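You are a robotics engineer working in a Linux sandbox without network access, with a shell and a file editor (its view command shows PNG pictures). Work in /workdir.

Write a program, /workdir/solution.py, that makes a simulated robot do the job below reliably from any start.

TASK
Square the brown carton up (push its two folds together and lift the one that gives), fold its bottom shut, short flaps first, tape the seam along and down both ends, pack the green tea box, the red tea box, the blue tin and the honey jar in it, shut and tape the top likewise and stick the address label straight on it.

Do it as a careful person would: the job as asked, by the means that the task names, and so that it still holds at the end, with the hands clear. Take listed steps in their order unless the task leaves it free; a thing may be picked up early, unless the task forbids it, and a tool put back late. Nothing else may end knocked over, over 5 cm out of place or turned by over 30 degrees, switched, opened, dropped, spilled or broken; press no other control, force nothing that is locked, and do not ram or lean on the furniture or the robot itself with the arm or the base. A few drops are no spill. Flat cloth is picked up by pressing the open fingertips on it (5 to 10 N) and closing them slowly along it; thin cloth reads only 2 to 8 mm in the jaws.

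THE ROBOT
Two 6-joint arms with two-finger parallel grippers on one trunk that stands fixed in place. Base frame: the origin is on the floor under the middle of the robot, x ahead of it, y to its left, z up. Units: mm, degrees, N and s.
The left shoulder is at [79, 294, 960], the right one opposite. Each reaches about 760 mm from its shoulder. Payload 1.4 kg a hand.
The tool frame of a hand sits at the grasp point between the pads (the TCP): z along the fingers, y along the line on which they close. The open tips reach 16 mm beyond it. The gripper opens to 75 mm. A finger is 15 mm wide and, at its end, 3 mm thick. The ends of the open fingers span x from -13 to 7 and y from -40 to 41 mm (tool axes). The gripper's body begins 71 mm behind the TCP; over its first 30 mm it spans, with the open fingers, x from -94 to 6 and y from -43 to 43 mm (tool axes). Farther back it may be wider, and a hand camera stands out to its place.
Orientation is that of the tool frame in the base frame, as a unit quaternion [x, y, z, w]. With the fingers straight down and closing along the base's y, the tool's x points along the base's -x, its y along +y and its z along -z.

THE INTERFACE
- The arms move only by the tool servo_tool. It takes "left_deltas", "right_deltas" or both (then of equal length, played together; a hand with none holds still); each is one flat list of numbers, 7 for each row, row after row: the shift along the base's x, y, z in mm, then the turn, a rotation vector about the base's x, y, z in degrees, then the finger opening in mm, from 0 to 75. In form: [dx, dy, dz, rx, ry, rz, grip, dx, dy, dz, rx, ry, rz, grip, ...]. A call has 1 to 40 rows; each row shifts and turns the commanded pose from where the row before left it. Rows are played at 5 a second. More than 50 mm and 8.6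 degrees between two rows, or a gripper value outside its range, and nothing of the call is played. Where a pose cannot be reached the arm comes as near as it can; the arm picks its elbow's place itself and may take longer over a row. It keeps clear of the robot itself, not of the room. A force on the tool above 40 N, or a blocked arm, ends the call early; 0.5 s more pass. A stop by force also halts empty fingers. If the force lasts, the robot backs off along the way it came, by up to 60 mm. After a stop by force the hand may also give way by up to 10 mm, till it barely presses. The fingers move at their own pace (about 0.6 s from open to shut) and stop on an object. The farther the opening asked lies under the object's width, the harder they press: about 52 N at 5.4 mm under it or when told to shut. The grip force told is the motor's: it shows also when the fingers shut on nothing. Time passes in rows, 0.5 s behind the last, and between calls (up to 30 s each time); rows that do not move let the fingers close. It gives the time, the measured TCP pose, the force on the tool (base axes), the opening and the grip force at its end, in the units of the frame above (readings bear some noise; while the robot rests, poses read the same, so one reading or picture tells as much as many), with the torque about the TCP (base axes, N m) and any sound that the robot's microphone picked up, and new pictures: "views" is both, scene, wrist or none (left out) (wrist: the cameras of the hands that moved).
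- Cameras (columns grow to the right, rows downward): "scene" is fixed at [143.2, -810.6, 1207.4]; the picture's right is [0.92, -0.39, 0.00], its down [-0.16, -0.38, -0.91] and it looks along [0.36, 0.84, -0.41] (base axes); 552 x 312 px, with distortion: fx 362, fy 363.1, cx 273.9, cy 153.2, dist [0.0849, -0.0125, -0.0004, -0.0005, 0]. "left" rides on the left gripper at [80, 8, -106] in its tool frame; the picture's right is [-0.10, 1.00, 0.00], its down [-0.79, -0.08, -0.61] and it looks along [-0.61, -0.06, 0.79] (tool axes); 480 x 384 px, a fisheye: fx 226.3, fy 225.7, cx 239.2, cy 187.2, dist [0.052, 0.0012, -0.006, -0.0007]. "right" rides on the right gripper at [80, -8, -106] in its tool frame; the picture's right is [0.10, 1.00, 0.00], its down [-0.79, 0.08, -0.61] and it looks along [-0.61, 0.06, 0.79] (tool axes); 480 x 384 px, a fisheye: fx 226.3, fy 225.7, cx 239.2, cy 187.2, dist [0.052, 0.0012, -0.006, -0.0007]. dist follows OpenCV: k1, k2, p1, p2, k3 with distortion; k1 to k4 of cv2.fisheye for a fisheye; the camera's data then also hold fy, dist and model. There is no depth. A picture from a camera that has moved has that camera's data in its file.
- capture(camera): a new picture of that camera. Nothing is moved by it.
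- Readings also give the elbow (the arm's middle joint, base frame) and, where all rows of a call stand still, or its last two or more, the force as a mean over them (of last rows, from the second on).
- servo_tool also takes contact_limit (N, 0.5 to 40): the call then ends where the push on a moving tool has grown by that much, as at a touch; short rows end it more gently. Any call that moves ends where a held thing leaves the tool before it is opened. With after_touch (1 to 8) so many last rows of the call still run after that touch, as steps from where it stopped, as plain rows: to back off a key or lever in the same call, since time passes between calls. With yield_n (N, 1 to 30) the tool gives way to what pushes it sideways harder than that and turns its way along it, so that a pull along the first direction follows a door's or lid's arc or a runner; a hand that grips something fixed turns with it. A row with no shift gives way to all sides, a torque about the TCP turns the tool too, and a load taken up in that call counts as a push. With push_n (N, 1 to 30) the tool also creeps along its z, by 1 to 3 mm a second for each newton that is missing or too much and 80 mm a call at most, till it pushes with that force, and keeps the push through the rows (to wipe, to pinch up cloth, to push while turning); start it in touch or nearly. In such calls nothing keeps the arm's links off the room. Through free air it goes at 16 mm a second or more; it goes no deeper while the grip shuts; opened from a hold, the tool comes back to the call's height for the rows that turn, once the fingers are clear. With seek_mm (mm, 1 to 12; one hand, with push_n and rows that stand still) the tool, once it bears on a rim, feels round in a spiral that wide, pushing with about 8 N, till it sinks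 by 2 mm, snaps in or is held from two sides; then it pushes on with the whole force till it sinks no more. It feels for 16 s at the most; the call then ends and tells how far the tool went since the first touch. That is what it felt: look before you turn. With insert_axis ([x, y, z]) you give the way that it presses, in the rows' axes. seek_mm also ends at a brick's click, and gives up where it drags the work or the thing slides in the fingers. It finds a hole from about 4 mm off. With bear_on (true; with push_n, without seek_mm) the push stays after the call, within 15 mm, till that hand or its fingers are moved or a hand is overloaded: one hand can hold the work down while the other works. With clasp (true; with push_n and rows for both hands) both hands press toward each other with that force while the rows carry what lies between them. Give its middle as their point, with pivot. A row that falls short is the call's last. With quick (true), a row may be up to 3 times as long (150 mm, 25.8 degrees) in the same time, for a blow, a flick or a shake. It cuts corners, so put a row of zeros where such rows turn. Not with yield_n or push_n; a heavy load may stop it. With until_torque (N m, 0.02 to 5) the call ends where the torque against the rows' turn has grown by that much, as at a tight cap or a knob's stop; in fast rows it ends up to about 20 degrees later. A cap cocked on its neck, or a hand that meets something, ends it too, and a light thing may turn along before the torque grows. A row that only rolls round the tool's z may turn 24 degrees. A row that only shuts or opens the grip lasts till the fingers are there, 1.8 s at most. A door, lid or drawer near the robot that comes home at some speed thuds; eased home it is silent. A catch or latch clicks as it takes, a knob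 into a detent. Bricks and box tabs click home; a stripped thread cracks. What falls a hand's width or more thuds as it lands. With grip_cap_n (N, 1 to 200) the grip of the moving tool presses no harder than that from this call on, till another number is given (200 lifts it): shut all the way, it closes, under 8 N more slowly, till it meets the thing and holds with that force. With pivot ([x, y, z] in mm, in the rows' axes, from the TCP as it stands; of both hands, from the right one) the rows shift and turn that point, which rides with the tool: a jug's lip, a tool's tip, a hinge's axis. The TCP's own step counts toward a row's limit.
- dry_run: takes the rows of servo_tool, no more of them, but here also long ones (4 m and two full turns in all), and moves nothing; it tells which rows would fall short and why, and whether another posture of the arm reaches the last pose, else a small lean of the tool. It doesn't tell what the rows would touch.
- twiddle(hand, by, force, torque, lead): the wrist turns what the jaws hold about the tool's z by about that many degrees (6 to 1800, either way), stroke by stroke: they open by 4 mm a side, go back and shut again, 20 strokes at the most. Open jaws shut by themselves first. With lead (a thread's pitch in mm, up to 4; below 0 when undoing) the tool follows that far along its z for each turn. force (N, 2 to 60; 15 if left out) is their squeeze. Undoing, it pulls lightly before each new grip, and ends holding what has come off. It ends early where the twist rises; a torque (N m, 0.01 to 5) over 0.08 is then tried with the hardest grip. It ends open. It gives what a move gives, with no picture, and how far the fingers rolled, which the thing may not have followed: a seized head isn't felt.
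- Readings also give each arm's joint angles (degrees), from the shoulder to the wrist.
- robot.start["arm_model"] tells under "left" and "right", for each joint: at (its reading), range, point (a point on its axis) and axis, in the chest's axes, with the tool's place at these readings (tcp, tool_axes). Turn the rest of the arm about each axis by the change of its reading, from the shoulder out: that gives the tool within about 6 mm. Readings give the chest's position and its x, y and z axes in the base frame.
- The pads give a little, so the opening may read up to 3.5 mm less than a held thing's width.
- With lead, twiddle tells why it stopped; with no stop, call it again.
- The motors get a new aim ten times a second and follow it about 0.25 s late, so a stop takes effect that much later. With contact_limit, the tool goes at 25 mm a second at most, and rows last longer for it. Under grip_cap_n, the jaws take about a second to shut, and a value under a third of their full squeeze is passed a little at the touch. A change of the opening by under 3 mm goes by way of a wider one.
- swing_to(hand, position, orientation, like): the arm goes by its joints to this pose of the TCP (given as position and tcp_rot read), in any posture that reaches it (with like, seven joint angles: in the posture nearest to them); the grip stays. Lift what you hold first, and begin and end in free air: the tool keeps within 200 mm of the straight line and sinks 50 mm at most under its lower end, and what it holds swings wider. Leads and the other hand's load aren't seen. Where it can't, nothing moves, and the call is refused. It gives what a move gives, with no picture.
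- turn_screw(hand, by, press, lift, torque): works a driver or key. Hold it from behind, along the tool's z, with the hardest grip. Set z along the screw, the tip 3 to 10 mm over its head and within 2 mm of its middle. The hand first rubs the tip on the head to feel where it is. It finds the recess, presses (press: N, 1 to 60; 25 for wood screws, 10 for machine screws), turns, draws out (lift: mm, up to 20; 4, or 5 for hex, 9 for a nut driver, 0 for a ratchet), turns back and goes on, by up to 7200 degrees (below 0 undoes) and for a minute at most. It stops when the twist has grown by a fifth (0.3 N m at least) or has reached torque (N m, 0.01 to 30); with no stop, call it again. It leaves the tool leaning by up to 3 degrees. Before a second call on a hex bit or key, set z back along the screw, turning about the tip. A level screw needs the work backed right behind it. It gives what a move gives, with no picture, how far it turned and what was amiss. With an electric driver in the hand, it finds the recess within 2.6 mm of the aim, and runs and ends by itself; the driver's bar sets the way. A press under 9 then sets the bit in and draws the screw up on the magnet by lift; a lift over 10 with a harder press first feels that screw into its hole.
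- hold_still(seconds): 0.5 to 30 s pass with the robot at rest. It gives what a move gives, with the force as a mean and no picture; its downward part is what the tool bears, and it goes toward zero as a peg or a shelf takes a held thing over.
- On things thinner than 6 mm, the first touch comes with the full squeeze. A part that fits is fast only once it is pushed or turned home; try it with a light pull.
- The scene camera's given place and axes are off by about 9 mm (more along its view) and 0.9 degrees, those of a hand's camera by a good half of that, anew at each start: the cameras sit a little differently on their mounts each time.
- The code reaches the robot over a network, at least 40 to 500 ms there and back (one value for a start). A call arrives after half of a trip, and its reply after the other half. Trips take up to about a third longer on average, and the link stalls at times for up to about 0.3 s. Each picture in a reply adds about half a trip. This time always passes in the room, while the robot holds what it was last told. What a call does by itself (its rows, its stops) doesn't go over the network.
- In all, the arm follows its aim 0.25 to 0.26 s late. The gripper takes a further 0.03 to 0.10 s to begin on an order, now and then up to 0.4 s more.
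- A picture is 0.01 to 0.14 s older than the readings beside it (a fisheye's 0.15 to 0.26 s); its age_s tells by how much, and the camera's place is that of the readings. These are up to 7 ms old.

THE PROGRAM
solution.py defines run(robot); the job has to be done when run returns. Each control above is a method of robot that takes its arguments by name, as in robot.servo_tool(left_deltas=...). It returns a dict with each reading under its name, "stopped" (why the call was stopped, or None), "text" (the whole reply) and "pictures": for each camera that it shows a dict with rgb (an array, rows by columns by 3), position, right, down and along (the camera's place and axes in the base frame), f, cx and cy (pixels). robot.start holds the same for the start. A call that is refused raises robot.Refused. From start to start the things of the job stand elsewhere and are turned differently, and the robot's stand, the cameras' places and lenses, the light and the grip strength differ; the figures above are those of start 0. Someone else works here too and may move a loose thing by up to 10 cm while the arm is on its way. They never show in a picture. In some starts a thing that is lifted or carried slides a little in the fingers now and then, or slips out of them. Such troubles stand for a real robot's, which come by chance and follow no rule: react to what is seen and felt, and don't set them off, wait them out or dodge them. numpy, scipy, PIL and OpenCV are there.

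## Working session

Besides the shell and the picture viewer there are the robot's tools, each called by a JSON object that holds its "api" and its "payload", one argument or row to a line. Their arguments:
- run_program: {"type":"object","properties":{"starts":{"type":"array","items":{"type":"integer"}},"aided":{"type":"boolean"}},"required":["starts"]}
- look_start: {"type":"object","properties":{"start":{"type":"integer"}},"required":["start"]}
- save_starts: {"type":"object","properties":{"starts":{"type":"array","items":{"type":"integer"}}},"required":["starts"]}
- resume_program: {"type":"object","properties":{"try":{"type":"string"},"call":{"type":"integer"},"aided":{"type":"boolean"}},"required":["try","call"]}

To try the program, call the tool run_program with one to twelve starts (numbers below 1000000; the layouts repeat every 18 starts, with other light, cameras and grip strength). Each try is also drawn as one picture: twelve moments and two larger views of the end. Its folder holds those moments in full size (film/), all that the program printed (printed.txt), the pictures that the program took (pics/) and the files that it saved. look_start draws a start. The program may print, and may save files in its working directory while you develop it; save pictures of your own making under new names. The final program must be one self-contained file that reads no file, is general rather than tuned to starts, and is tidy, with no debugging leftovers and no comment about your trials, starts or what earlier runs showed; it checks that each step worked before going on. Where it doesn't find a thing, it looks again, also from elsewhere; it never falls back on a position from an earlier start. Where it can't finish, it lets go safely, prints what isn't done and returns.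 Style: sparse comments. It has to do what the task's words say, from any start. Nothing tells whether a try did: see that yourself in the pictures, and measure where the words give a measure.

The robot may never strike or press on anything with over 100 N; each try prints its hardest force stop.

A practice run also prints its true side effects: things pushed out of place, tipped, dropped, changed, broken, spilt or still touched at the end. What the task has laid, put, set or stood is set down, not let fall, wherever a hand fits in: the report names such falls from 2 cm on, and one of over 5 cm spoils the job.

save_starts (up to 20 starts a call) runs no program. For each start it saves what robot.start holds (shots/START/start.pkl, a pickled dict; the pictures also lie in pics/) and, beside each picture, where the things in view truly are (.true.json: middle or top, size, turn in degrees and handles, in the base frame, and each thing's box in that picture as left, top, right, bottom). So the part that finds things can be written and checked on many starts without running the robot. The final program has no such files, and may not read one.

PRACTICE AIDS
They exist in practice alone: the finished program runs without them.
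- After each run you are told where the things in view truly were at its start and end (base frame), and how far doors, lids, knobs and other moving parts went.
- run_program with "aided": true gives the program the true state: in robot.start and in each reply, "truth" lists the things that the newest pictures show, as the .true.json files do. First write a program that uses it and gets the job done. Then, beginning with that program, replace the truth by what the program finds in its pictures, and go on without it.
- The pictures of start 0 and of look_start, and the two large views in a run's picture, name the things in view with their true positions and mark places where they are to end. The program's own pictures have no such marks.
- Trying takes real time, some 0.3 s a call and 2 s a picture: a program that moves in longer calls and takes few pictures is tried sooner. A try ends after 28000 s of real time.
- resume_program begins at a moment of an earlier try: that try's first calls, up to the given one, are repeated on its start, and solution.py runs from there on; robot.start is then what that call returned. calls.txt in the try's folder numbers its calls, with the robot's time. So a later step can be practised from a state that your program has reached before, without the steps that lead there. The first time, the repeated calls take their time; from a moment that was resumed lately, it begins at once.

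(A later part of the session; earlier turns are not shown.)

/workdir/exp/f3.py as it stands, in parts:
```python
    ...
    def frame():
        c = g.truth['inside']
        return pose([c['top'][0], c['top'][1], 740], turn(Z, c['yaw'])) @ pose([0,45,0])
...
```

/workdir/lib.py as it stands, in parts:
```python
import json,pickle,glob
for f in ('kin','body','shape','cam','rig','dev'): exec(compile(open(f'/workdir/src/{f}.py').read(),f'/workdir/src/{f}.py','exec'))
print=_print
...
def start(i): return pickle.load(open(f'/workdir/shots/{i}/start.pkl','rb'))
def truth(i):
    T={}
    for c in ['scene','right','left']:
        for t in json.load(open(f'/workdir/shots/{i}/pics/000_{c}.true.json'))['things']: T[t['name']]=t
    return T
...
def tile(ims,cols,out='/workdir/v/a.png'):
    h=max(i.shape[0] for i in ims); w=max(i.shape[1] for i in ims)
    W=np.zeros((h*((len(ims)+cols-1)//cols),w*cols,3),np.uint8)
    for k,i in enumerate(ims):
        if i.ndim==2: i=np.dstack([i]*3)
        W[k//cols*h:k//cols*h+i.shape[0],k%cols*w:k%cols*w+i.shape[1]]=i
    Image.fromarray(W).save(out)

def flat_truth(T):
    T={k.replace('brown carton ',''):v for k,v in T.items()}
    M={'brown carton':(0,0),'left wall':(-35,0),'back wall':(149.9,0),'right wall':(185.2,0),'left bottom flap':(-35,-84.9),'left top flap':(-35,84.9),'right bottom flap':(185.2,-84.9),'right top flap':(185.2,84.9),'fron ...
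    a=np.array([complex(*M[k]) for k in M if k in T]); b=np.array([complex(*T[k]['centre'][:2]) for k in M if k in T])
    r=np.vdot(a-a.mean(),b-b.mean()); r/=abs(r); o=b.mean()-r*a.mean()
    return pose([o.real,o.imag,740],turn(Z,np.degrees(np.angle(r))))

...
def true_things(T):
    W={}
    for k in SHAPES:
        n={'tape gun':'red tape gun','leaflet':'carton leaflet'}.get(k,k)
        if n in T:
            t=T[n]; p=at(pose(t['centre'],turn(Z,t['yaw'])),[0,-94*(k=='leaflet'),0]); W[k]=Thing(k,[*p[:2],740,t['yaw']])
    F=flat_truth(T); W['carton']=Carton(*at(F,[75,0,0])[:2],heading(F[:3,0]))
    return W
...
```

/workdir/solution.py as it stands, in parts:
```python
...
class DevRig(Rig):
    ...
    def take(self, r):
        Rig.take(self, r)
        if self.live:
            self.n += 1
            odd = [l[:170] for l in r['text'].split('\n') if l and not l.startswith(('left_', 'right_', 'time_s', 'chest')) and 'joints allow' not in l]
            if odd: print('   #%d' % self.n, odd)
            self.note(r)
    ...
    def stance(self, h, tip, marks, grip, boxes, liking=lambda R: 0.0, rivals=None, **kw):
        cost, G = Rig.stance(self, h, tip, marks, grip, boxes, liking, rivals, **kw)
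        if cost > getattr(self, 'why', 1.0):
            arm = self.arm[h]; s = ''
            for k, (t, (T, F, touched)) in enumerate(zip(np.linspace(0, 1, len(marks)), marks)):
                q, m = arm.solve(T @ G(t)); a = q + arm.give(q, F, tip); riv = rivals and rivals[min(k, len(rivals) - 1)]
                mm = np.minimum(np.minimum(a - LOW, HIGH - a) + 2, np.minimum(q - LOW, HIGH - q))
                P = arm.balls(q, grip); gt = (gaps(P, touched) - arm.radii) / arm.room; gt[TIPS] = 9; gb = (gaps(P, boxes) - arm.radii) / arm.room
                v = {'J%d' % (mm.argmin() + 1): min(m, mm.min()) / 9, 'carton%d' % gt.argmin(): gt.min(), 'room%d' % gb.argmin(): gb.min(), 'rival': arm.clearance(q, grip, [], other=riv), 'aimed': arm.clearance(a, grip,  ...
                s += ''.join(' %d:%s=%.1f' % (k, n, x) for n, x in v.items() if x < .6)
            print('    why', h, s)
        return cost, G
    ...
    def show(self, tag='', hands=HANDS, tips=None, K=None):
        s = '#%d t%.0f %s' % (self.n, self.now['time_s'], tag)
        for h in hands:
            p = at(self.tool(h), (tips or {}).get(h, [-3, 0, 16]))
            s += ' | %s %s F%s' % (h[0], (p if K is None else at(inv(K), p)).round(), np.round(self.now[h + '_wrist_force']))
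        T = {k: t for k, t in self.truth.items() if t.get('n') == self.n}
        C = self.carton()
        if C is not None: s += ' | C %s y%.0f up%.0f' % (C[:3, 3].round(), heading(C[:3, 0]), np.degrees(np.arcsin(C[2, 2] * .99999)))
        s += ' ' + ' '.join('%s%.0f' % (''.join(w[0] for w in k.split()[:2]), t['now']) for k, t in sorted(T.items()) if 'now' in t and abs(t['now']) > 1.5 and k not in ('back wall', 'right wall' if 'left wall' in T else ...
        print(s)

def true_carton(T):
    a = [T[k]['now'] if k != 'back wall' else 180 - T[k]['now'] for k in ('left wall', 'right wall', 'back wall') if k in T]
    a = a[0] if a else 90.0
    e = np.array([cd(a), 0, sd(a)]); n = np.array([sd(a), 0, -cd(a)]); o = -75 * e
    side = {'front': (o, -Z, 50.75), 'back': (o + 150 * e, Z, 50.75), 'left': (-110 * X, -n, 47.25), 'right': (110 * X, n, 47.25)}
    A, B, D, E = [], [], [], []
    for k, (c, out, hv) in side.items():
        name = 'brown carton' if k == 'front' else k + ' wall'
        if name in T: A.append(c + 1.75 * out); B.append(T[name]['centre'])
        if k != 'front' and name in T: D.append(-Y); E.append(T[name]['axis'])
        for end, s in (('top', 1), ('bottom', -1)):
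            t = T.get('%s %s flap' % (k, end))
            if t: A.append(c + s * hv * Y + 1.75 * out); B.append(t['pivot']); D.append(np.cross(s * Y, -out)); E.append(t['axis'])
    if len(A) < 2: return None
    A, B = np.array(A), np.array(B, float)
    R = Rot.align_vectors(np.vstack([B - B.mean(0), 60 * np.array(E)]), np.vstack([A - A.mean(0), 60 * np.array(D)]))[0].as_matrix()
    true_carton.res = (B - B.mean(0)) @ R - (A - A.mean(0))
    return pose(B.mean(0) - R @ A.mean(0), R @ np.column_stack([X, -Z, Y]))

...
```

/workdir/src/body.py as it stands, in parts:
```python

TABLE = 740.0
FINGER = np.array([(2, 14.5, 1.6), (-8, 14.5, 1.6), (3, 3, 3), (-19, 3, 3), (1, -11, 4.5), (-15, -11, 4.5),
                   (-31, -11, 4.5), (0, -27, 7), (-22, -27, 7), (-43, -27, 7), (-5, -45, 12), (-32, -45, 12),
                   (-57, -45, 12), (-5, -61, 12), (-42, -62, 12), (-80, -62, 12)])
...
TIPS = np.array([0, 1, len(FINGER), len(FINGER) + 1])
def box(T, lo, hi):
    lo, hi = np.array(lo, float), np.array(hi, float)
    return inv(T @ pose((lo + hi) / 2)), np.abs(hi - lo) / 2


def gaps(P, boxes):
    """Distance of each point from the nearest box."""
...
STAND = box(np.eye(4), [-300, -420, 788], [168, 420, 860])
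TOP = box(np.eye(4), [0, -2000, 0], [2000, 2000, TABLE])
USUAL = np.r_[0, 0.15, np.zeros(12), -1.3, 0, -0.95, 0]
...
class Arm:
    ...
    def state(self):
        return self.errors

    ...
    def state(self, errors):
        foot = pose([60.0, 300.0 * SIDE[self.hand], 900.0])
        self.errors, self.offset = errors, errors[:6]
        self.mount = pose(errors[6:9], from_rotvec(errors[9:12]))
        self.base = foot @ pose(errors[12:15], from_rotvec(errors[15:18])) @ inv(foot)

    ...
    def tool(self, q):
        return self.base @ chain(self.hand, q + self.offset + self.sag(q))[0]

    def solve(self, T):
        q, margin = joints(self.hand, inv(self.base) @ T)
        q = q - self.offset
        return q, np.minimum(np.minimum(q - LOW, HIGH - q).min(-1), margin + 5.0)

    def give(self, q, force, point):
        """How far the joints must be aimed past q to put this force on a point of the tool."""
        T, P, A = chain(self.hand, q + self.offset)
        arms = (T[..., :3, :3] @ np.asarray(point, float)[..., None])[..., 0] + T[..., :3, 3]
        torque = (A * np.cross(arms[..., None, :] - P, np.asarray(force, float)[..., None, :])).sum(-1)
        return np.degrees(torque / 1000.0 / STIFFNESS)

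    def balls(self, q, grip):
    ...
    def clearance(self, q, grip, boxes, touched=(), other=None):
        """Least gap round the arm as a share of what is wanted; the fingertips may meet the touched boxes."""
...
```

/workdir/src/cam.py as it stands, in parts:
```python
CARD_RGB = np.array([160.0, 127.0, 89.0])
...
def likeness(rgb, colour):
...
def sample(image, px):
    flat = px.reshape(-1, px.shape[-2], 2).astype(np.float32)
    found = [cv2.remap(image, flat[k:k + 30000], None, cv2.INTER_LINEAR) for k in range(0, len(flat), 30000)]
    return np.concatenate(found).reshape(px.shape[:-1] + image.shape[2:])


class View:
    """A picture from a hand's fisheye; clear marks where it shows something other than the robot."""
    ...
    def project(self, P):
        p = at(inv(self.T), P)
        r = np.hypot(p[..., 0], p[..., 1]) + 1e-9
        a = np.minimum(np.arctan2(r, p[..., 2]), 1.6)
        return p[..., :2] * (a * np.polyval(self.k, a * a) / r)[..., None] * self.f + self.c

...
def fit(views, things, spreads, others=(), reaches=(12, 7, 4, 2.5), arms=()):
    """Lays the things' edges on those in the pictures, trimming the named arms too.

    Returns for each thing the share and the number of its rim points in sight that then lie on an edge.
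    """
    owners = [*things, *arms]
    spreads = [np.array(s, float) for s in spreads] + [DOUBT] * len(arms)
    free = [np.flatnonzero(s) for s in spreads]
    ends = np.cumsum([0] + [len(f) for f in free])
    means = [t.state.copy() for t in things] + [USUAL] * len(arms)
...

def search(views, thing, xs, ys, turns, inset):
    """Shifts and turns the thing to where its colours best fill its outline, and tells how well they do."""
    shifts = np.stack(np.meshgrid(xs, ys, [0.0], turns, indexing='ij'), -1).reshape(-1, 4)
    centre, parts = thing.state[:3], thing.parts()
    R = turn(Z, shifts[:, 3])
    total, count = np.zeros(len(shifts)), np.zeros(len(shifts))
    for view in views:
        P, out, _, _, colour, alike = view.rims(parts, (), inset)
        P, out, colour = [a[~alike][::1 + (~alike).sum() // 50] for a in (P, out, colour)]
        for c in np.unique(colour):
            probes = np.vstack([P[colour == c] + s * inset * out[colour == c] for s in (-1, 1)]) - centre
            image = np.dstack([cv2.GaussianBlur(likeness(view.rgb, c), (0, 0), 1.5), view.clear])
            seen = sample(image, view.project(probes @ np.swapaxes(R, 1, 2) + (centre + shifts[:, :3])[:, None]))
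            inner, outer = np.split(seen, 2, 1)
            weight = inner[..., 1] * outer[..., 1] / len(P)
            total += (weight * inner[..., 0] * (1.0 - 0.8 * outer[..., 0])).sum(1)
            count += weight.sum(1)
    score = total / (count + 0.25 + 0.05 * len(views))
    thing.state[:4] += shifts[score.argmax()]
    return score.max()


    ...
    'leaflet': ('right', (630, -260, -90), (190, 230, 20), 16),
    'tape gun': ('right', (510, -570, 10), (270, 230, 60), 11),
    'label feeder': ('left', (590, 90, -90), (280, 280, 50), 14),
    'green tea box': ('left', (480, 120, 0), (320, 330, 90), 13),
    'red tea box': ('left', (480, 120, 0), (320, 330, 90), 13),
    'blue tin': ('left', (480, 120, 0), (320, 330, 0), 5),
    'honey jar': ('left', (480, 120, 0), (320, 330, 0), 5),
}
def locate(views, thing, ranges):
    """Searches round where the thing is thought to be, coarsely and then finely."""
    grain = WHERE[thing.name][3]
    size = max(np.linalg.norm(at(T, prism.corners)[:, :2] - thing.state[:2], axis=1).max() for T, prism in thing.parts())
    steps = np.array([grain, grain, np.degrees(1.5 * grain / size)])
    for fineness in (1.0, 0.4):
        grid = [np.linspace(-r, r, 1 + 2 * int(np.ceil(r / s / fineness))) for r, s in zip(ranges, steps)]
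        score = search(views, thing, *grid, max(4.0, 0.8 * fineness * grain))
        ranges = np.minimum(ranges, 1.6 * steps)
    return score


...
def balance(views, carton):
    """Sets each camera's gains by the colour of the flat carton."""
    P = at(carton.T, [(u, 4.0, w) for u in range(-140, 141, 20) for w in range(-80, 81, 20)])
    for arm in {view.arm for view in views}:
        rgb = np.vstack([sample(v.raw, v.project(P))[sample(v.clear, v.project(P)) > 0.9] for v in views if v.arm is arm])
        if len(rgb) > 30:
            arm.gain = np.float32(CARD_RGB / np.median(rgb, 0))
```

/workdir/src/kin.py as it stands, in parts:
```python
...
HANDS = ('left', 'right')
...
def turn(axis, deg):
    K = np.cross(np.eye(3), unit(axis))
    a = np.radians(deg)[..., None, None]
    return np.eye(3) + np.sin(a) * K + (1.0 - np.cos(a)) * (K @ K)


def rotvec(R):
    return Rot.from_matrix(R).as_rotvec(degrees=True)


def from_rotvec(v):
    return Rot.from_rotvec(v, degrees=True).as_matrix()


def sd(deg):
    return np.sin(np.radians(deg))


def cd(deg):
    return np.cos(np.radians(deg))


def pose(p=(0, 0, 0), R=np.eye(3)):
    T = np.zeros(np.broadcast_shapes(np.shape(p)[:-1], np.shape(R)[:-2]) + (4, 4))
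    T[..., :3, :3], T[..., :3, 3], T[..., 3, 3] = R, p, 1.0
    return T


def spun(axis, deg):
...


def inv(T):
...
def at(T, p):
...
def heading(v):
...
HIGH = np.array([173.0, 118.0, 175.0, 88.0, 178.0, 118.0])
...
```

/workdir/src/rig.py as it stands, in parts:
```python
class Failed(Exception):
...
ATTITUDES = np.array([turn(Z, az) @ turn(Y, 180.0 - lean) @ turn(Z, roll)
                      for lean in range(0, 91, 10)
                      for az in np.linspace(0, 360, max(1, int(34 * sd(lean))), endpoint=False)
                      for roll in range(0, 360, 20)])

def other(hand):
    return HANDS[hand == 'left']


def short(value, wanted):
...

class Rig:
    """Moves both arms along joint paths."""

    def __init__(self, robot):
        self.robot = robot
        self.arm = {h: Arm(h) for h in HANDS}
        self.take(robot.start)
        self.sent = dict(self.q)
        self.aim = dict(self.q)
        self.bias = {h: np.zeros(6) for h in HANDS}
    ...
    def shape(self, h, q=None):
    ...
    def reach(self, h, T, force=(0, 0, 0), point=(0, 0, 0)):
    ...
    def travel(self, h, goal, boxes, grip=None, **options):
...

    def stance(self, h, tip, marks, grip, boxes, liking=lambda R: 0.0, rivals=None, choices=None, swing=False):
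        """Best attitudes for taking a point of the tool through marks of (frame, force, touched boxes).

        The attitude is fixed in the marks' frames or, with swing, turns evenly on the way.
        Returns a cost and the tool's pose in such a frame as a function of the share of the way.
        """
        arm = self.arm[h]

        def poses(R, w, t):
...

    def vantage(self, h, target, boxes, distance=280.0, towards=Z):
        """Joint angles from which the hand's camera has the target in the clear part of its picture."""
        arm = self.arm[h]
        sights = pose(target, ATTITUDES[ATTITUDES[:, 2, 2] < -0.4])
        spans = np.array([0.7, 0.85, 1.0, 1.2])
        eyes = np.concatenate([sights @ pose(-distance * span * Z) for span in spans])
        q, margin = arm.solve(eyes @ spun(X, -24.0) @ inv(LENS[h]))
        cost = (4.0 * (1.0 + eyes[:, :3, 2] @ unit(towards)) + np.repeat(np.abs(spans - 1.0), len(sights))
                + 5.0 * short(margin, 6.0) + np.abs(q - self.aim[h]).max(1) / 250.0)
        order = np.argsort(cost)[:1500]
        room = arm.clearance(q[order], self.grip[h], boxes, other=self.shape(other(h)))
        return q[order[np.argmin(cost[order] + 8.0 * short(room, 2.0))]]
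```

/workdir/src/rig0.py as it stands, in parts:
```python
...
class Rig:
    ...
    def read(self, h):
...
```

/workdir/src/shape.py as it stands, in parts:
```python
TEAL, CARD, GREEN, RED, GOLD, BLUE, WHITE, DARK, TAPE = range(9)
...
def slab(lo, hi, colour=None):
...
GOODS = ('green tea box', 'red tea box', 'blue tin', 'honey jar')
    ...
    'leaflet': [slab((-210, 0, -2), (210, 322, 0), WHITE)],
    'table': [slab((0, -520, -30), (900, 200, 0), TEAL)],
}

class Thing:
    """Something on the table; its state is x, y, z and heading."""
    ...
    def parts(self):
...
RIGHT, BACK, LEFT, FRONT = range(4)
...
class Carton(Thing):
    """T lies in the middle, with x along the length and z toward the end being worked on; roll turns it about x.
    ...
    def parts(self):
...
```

```bash
cd /workdir
python - <<'E'
s=open('src/cam.py').read()
s=s[:s.index("\n\nWHERE = ")]
s=s.replace('''def search(views, thing, xs, ys, turns, inset):
    """Shifts and turns the thing to where its colours best fill its outline, and tells how well they do."""
    shifts = np.stack(np.meshgrid(xs, ys, [0.0], turns, indexing='ij'), -1).reshape(-1, 4)
''','''def search(views, thing, xs, ys, turns, inset, taken):
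    """Shifts and turns the thing to where its colours best fill its outline, and tells how well they do."""
    shifts = grid(xs, ys, [0.0], turns)
''')
s=s.replace("""    thing.state[:4] += shifts[score.argmax()]
""","""    for spot in taken:
        score *= np.linalg.norm(centre[:2] + shifts[:, :2] - spot, axis=1) > 40.0
    thing.state = thing.state + np.pad(shifts[score.argmax()], (0, len(thing.state) - 4))
""")
open('src/cam.py','w').write(s)
s=open('src/shape.py').read()
s=s.replace("\n    'table': [slab((0, -520, -30), (900, 200, 0), TEAL)],","")
open('src/shape.py','w').write(s)
s=open('src/kin.py').read()
s=s.replace("\n\nLOW = ","""

def grid(*ranges):
    return np.stack(np.meshgrid(*ranges, indexing='ij'), -1).reshape(-1, len(ranges)).astype(float)


LOW = """)
open('src/kin.py','w').write(s)
s=open('src/body.py').read()
s=s.replace("TOP = box","MAST = box(np.eye(4), [-100, -100, 0], [120, 100, 2000])\nTOP = box").replace("TABLE = 740.0\n","TABLE = 740.0\nTIP = np.array([-3.0, 0.0, 16.0])\n")
open('src/body.py','w').write(s)
s=open('src/rig.py').read()
a=s.index("    def stance("); b=s.index("    def vantage(")
s=s[:a]+'''    def stance(self, h, marks, grip, boxes, choices=POINTING, liking=lambda R: 0.0, rivals=None, swing=False):
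        """The best of the choices (tool poses in a work frame) for passing marks of (frame, force, touched boxes).

        With swing, the tool may be turned about the frame's origin, and go on turning on the way.
        """
        arm = self.arm[h]

        def costs(G, spin, keep):
            cost = liking(G[:, :3, :3]) + (np.linalg.norm(spin, axis=1) / 120.0) ** 2
            solved, strain, point = [], [], inv(G)[:, :3, 3]
            for t, (T, force, _) in zip(np.linspace(-0.5, 0.5, len(marks)), marks):
                q, margin = arm.solve(T @ pose(R=from_rotvec(t * spin)) @ G)
                aimed = q + arm.give(q, force, point) if np.any(force) and len(G) < 1000 else q
                margin = np.minimum(margin, np.minimum(aimed - LOW, HIGH - aimed).min(-1) + 2)
                strain.append(3.0 * short(margin, 9.0) ** 2 + 0.2 * short(margin, 30.0))
                solved.append((q, aimed))
            cost += np.max(strain, 0) + 20.0 * np.any(np.abs(np.diff([q for q, _ in solved], axis=0)) > 70, axis=(0, 2))
            order = np.argsort(cost)[:keep]
            room = np.full(len(order), 9.0)
            for k in np.roll(np.arange(len(marks)), 1):
                (q, aimed), rival = solved[k], rivals and rivals[min(k, len(rivals) - 1)]
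                room = np.minimum(room, arm.clearance(q[order], grip, boxes, marks[k][2], rival))
                if aimed is not q:
                    room = np.minimum(room, arm.clearance(aimed[order], grip, [STAND], other=rival))
                total = cost[order] + 3.0 * short(room, 1.0) ** 2 + 0.2 * short(room, 2.0)
                alive = np.argsort(total)[:max(40, len(order) // 3)]
                order, room, total = order[alive], room[alive], total[alive]
            return total[:8], G[order[:8]], spin[order[:8]]

        cost, G, spin = costs(choices, np.zeros((len(choices), 3)), 1200)
        for spread in (8.0, 6.0, 5.0, 4.0, 2.0) * swing:
            noise = self.dice.normal(size=(2, 15 * len(G), 3)) * spread
            noise[:, :len(G)] = 0
            cost, G, spin = costs(pose(R=from_rotvec(noise[0])) @ np.tile(G, (15, 1, 1)), np.tile(spin, (15, 1)) + 2 * noise[1], 120)
        return Stance(self, h, cost[0], G[0], spin[0])

'''+s[b:]
s=s.replace('''class Rig:
''','''class Stance:
    """How a hand is held in a work frame. Called, it gives the joint angles that put a force on the frame's origin."""

    def __init__(self, rig, hand, cost, G, spin=np.zeros(3)):
        self.rig, self.hand, self.cost, self.G, self.spin = rig, hand, cost, G, spin

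    def __call__(self, frame, force=(0, 0, 0), share=0.5, back=0.0):
        G = pose(R=from_rotvec((np.clip(share, 0, 1) - 0.5) * self.spin)) @ self.G @ pose(-back * Z)
        return self.rig.reach(self.hand, frame @ G, force, inv(G)[:3, 3])

    def shapes(self, marks):
        return [self.rig.shape(self.hand, self(T, share=t)) for t, (T, _, _) in zip(np.linspace(0, 1, len(marks)), marks)]


class Rig:
''')
s=s.replace("\n\n\ndef other","\nPOINTING = pose(R=ATTITUDES) @ pose(-TIP)\n\n\ndef other")
open('src/rig.py','w').write(s)
E
cat > src/find.py <<'E'


PARK = np.array([-25.0, 5.0, 85.0, 75.0, 90.0, 0.0])
UNSEEN = [STAND, MAST, box(np.eye(4), [0, -2000, 0], [2000, 2000, 830]),
          box(pose([500, -280, TABLE], turn(Y, 36)), [0, -330, 0], [100, 330, 340])]
OVERVIEW = {'left': [(600, 30), (600, 230), (450, 340), (310, 230), (330, 30)], 'right': [(470, -620), (620, -300), (400, -200)]}
GAUGING = {  # postures that tell the joints' errors apart while the middle of the table is in view
    'left': [(49, 40, 68, 71, 77, -85), (46, 43, 75, 44, 47, -98), (26, 38, 124, -51, 16, -101), (19, 25, 146, -69, 22, -100),
             (23, -12, 139, -10, 47, -68), (50, 2, 132, -17, 84, 7), (20, 25, 142, -53, 42, 96), (52, 14, 126, -25, 71, 84),
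             (48, 61, 41, 58, 84, 44), (10, 50, 69, 74, 53, 14)],
    'right': [(37, 49, 73, 79, 139, 11), (35, 45, 63, 78, 97, 53), (36, 10, 132, 2, 134, 99), (51, 5, 145, -2, 147, -9),
              (41, 4, 141, 35, 118, -101), (-18, 47, 58, 78, 60, -88), (-32, -3, 140, 9, 30, -97), (-49, 28, 124, 66, 25, -33),
              (-26, -23, 121, 70, 32, 3), (-37, 39, 90, 80, 67, -20)]}
WHERE = {  # the hand that sees it best, the middle and half range of x, y and heading, and the search's grain
    'carton': ('right', (430, -240, -90), (230, 230, 45), 20),
    'leaflet': ('right', (630, -260, -90), (190, 230, 20), 16),
    'tape gun': ('right', (510, -570, 10), (270, 230, 60), 11),
    'label feeder': ('left', (590, 90, -90), (280, 280, 50), 14),
    'green tea box': ('left', (480, 120, 0), (320, 330, 90), 13),
    'red tea box': ('left', (480, 120, 0), (320, 330, 90), 13),
    'blue tin': ('left', (480, 120, 0), (320, 330, 0), 5),
    'honey jar': ('left', (480, 120, 0), (320, 330, 0), 5),
}


def slack(thing):
    return [15.0, 15.0, 0.0, 6.0 * (thing.name not in GOODS[2:])]


def balance(views, carton):
    """Sets each camera's gains by the colour of the flat carton."""
    P = at(carton.T, grid(range(-140, 141, 20), [4], range(-80, 81, 20)))
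    for arm in {view.arm for view in views}:
        rgb = np.vstack([sample(v.raw, v.project(P))[sample(v.clear, v.project(P)) > 0.9] for v in views if v.arm is arm])
        if len(rgb) > 30:
            arm.gain = np.float32(CARD_RGB / np.median(rgb, 0))


def shown(views, P, colour):
    """How much each point looks like the colour in the views that have it."""
    like = seen = 0.0
    for view in views:
        px = view.project(P)
        like = like + sample(view.clear, px) * likeness(sample(view.rgb, px), colour)
        seen = seen + sample(view.clear, px)
    return like / (seen + 0.01)


class Finder(Rig):
    """Keeps track of the things on the table."""

    def __init__(self, robot):
        super().__init__(robot)
        self.things, self.edge = {}, None

    @property
    def carton(self):
        return self.things['carton']

    def others(self, *names):
        return [thing for name, thing in self.things.items() if name not in names]

    def boxes(self, *without):
        if self.edge is None:
            return UNSEEN
        return [STAND, MAST, TOP] + [b for thing in self.others(*without) for b in thing.boxes()]

    def park(self, *hands):
        for h in hands:
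            if np.abs(self.aim[h] - PARK).max() > 0.1:
                self.travel(h, PARK, self.boxes())

    def view(self, h):
        shapes = [self.shape(hand) for hand in HANDS]
        return View(self.now['pictures'][h], self.arm[h], self.q[h], *map(np.concatenate, zip(*shapes)))

    def look(self, h, target, distance=280.0, towards=Z):
        self.travel(h, self.vantage(h, target, self.boxes(), distance, towards), self.boxes(), views='wrist', rest=2)
        return self.view(h)

    def locate(self, views, thing, ranges, grain):
        """Searches round where the thing is thought to be, coarsely and then finely."""
        size = max(np.linalg.norm(at(T, prism.corners)[:, :2] - thing.state[:2], axis=1).max() for T, prism in thing.parts())
        steps = np.array([grain, grain, np.degrees(1.5 * grain / size)])
        taken = [t.state[:2] for t in self.others(thing.name) if t.name in GOODS and thing.name in GOODS]
        for fineness in (1.0, 0.4):
            tried = [np.linspace(-r, r, 1 + 2 * int(np.ceil(r / s / fineness))) for r, s in zip(ranges, steps)]
            score = search(views, thing, *tried, max(4.0, 0.8 * fineness * grain), taken)
            ranges = np.minimum(ranges, 1.6 * steps)
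        return score

    def find(self, name, views):
        """Searches the thing's whole part of the table, with more pictures from other sides if need be."""
        h, (x, y, yaw), ranges, grain = WHERE[name]
        views = [view for view in views if view.arm.hand == h or name in ('carton', 'leaflet')]
        for side in (None, -0.5 * X + 0.4 * Y, -0.5 * X - 0.4 * Y):
            if side is not None:
                self.park(other(h))
                views = [self.look(h, [*spot, TABLE], 330.0, Z + side) for spot in OVERVIEW[h]]
            thing = Carton(x, y, yaw) if name == 'carton' else Thing(name, [x, y, TABLE, yaw])
            if views and self.locate(views, thing, ranges, grain) > (0.38 if name in GOODS else 0.24):
                self.things[name] = thing
                return thing
        raise Failed(f'the {name} is not to be seen')

    def survey(self):
        """Finds everything, and gauges both arms on it."""
        high, views, arms = [self.view(h) for h in HANDS], [], list(self.arm.values())
        for h in HANDS:
            self.park(other(h))
            high += [self.look(h, [*spot, TABLE], 330.0) for spot in OVERVIEW[h]]
            for q in GAUGING[h]:
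                self.travel(h, np.array(q, float), UNSEEN, views='wrist', rest=2, step=40.0)
                views.append(self.view(h))
        views += high
        carton = self.find('carton', high)
        for used, reaches in ((high, (25, 18, 12, 8)), (views, (20, 14, 9, 6, 4))):
            balance(views, carton)
            fit(used, [carton], [slack(carton)], (), reaches, arms)
        balance(views, carton)
        for name in list(WHERE)[1:]:
            self.find(name, high)
        things, leaflet = self.others('leaflet'), self.things['leaflet']
        if fit(views, things, [slack(t) for t in things], [leaflet], (7, 4, 2.5, 2.5), arms)[0][0] < 0.6:
            raise Failed('the pictures of the carton do not agree')
        fit(views, [leaflet], [slack(leaflet)], things, (10, 6, 4))
        xs = np.arange(100.0, 520.0, 4.0)
        teal = shown(high, grid(xs, range(-500, 201, 10), [TABLE]), TEAL).reshape(len(xs), -1).mean(1)
        self.edge = xs[np.argmin(np.cumsum(teal - 0.4 * teal.max()))]
E
cat > src/dev.py <<'E'


import pickle, time, glob, os
np.set_printoptions(precision=1, suppress=True, linewidth=200, legacy='1.25')
_print = print
def print(*a):
    with open('out.txt', 'a') as f: _print(' '.join(' '.join(str(x) for x in a).replace('. ', ' ').replace('.]', ']').split()).replace('[ ', '['), file=f)
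def short_name(t): return t['name'].replace('brown carton ', '').replace('red tape', 'tape').replace('carton leaflet', 'leaflet').replace('address ', '')
def true_carton(T):
    """Frame with z toward the bottom flaps, y toward the back wall; skew; flap angles (bottom first)."""
    a = [T[k]['now'] if k != 'back wall' else 180 - T[k]['now'] for k in ('left wall', 'right wall', 'back wall') if k in T]
    a = a[0] if a else 90.0
    e = np.array([cd(a), 0, sd(a)]); n = np.array([sd(a), 0, -cd(a)]); o = -75 * e
    side = {'front': (o, -Z, 50.75), 'back': (o + 150 * e, Z, 50.75), 'left': (-110 * X, -n, 47.25), 'right': (110 * X, n, 47.25)}
    A, B, D, E = [], [], [], []
    for k, (c, out, hv) in side.items():
        name = 'brown carton' if k == 'front' else k + ' wall'
        if name in T: A.append(c + 1.75 * out); B.append(T[name]['centre'])
        if k != 'front' and name in T: D.append(-Y); E.append(T[name]['axis'])
        for end, s in (('top', 1), ('bottom', -1)):
            t = T.get('%s %s flap' % (k, end))
            if t: A.append(c + s * hv * Y + 1.75 * out); B.append(t['pivot']); D.append(np.cross(s * Y, -out)); E.append(t['axis'])
    if len(A) < 2: return None, a
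    A, B = np.array(A), np.array(B, float)
    R = Rot.align_vectors(np.vstack([B - B.mean(0), 60 * np.array(E)]), np.vstack([A - A.mean(0), 60 * np.array(D)]))[0].as_matrix()
    return pose(B.mean(0) - R @ A.mean(0), R @ np.column_stack([X, Z, -Y])), a

class Dev:
    SKIP = ('robot', 'now', 'q', 'live', 'dice')
    def __init__(self, robot, res=None):
        self.truth, self.n, self.live, self.gauge = {}, 0, False, np.eye(4)
        super().__init__(robot)
        if res:
            for d in glob.glob('/workdir/runs/%03d_start*' % res):
                for p in glob.glob(d + '/state*.pkl'):
                    e = pickle.load(open(p, 'rb'))
                    if all(np.allclose(e['key'][k], robot.start[k], atol=.25) for k in e['key']): break
                else: continue
                break
            else: raise Exception('no state')
            self.load(e)
        self.live = True
        self.note(self.now)
    def load(self, e):
        self.__dict__.update({k: v for k, v in e['self'].items() if k not in ('arm', 'things')})
        for h in HANDS: self.arm[h].__dict__.update(e['self']['arm'][h])
        self.things = {}
        for k, d in e['self']['things'].items():
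            self.things[k] = Carton(0, 0, 0) if k == 'carton' else Thing(k, []); self.things[k].__dict__.update(d)
    def mark(self, tag):
        d = {k: v for k, v in self.__dict__.items() if k not in self.SKIP}
        d.update(arm={h: self.arm[h].__dict__ for h in HANDS}, things={k: t.__dict__ for k, t in self.things.items()}, tag=tag)
        pickle.dump(dict(self=d, now={k: v for k, v in self.now.items() if k != 'pictures'}, key={k: self.now[k] for k in ('left_joint angles', 'right_joint angles')}), open('state%03d_%s.pkl' % (self.n, tag), 'wb'))
        self.show('== ' + tag, [])
    def take(self, r):
        super().take(r)
        if self.live:
            self.n += 1
            odd = [l[:170] for l in r['text'].split('\n') if l and not l.startswith(('left_', 'right_', 'time_s', 'chest')) and 'joints allow' not in l and l != 'heard: rip']
            if odd: print('   #%d' % self.n, odd)
            self.note(r)
    def note(self, r):
        for t in r.get('truth', []): self.truth[short_name(t)] = dict(t, n=self.n)
        e = {k: v for k, v in r.items() if k != 'pictures'}
        with open('log.pkl', 'ab') as f: pickle.dump(dict(e, n=self.n, aim=self.aim, tool={h: self.tool(h) for h in HANDS}), f)
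    def view(self, h):
        v = super().view(h)
        pickle.dump(dict(v.__dict__, raw=np.asarray(self.now['pictures'][h]['rgb'], np.uint8), clear=v.clear.astype(np.uint8), arm=v.arm.__dict__, truth=self.truth, gauge=self.gauge, things={k: t.__dict__ for k, t in self.things.items()}), open('view%03d%s.pkl' % (self.n, h[0]), 'wb'))
        return v
    def survey(self):
        super().survey()
        if self.truth: 
            D = self.carton.T @ inv(true_carton(self.truth)[0]); self.gauge = pose([0, 0, 0], turn(Z, heading(D[:3, 0])))
            self.gauge[:2, 3] = (self.carton.state[:3] - at(self.gauge, true_carton(self.truth)[0][:3, 3]))[:2]
            print('edge', self.edge, 'err', *['%.0f' % self.err(k) for k in list(WHERE)[2:]])
    def err(self, k): return np.hypot(*(at(self.gauge, self.truth[k]['centre']) - self.things[k].state[:3])[:2]) if k in self.truth else -1
    def true(self):
        K, a = true_carton({k: t for k, t in self.truth.items() if t.get('n') == self.n})
        if K is not None:
            K = self.gauge @ K
            if K[:3, 2] @ self.carton.T[:3, 2] < -.5: K = K @ spun(X, 180)
        return K
    def stance(self, h, marks, grip, boxes, *a, **kw):
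        S = super().stance(h, marks, grip, boxes, *a, **kw); rivals = kw.get('rivals')
        if S.cost > getattr(self, 'why', 1.5):
            import inspect
            arm = self.arm[h]; s = ''
            for k, (t, (T, F, touched)) in enumerate(zip(np.linspace(-.5, .5, len(marks)), marks)):
                q, m = arm.solve(T @ pose(R=from_rotvec(t * S.spin)) @ S.G); a = q + arm.give(q, F, inv(S.G)[:3, 3]); riv = rivals and rivals[min(k, len(rivals) - 1)]
                mm = np.minimum(np.minimum(a - LOW, HIGH - a) + 2, np.minimum(q - LOW, HIGH - q))
                P = arm.balls(q, grip); gt = (gaps(P, touched) - arm.radii) / arm.room; gt[TIPS] = 9; gb = (gaps(P, boxes) - arm.radii) / arm.room
                v = {'J%d' % (mm.argmin() + 1): min(m, mm.min()) / 9, 'carton%d' % gt.argmin(): gt.min(), 'room%d' % gb.argmin(): gb.min(), 'rival': arm.clearance(q, grip, [], other=riv), 'aimed': arm.clearance(a, grip, [STAND], other=riv)}
                s += ''.join(' %d:%s=%.1f' % (k, n, x) for n, x in v.items() if x < .5)
            print('why', inspect.stack()[1].function, h, '%.1f' % S.cost, s[:110])
        return S
    def show(self, tag='', hands=HANDS, tips=None, K=None):
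        s = '#%d t%.0f %s' % (self.n, self.now['time_s'], tag); C = self.true()
        for h in hands:
            s += ' %s%s' % (h[0], at(inv(K if K is not None else C if C is not None else self.carton.T) @ self.tool(h), (tips or {}).get(h, TIP)).round())
        T = {k: t for k, t in self.truth.items() if t.get('n') == self.n}
        if C is not None: D = inv(self.carton.T) @ C; s += ' dC%s%s' % (D[:3, 3].round(), rotvec(D[:3, :3]).round())
        s += ' ' + ' '.join('%s%.0f' % (''.join(w[0] for w in k.split()[:2]), t['now']) for k, t in sorted(T.items()) if 'now' in t and abs(t['now']) > 1.5 and k not in ('back wall', 'right wall' if 'left wall' in T else '') and not ('bottom' in k and self.carton.state[9] > 45))
        print(s)

def guarded(f):
    def run(robot):
        try: f(robot)
        except Exception as e:
            import traceback
            print('EXC', repr(e)[:200], *['%s:%d' % (t.name, t.lineno) for t in traceback.extract_tb(e.__traceback__)][1:])
    return run
E
cat > mk <<'E'
#!/bin/bash
cd /workdir; cat src/{kin,body,shape,cam,rig,find,carton,tape,pack,dev}.py "$@" > solution.py; python3 -m py_compile solution.py; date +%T
E
touch src/carton.py src/tape.py src/pack.py; sed -i "s/('kin','body','shape','cam','rig','dev')/('kin','body','shape','cam','rig','find','carton','tape','pack','dev')/" lib.py
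```

```text
(no output)
```

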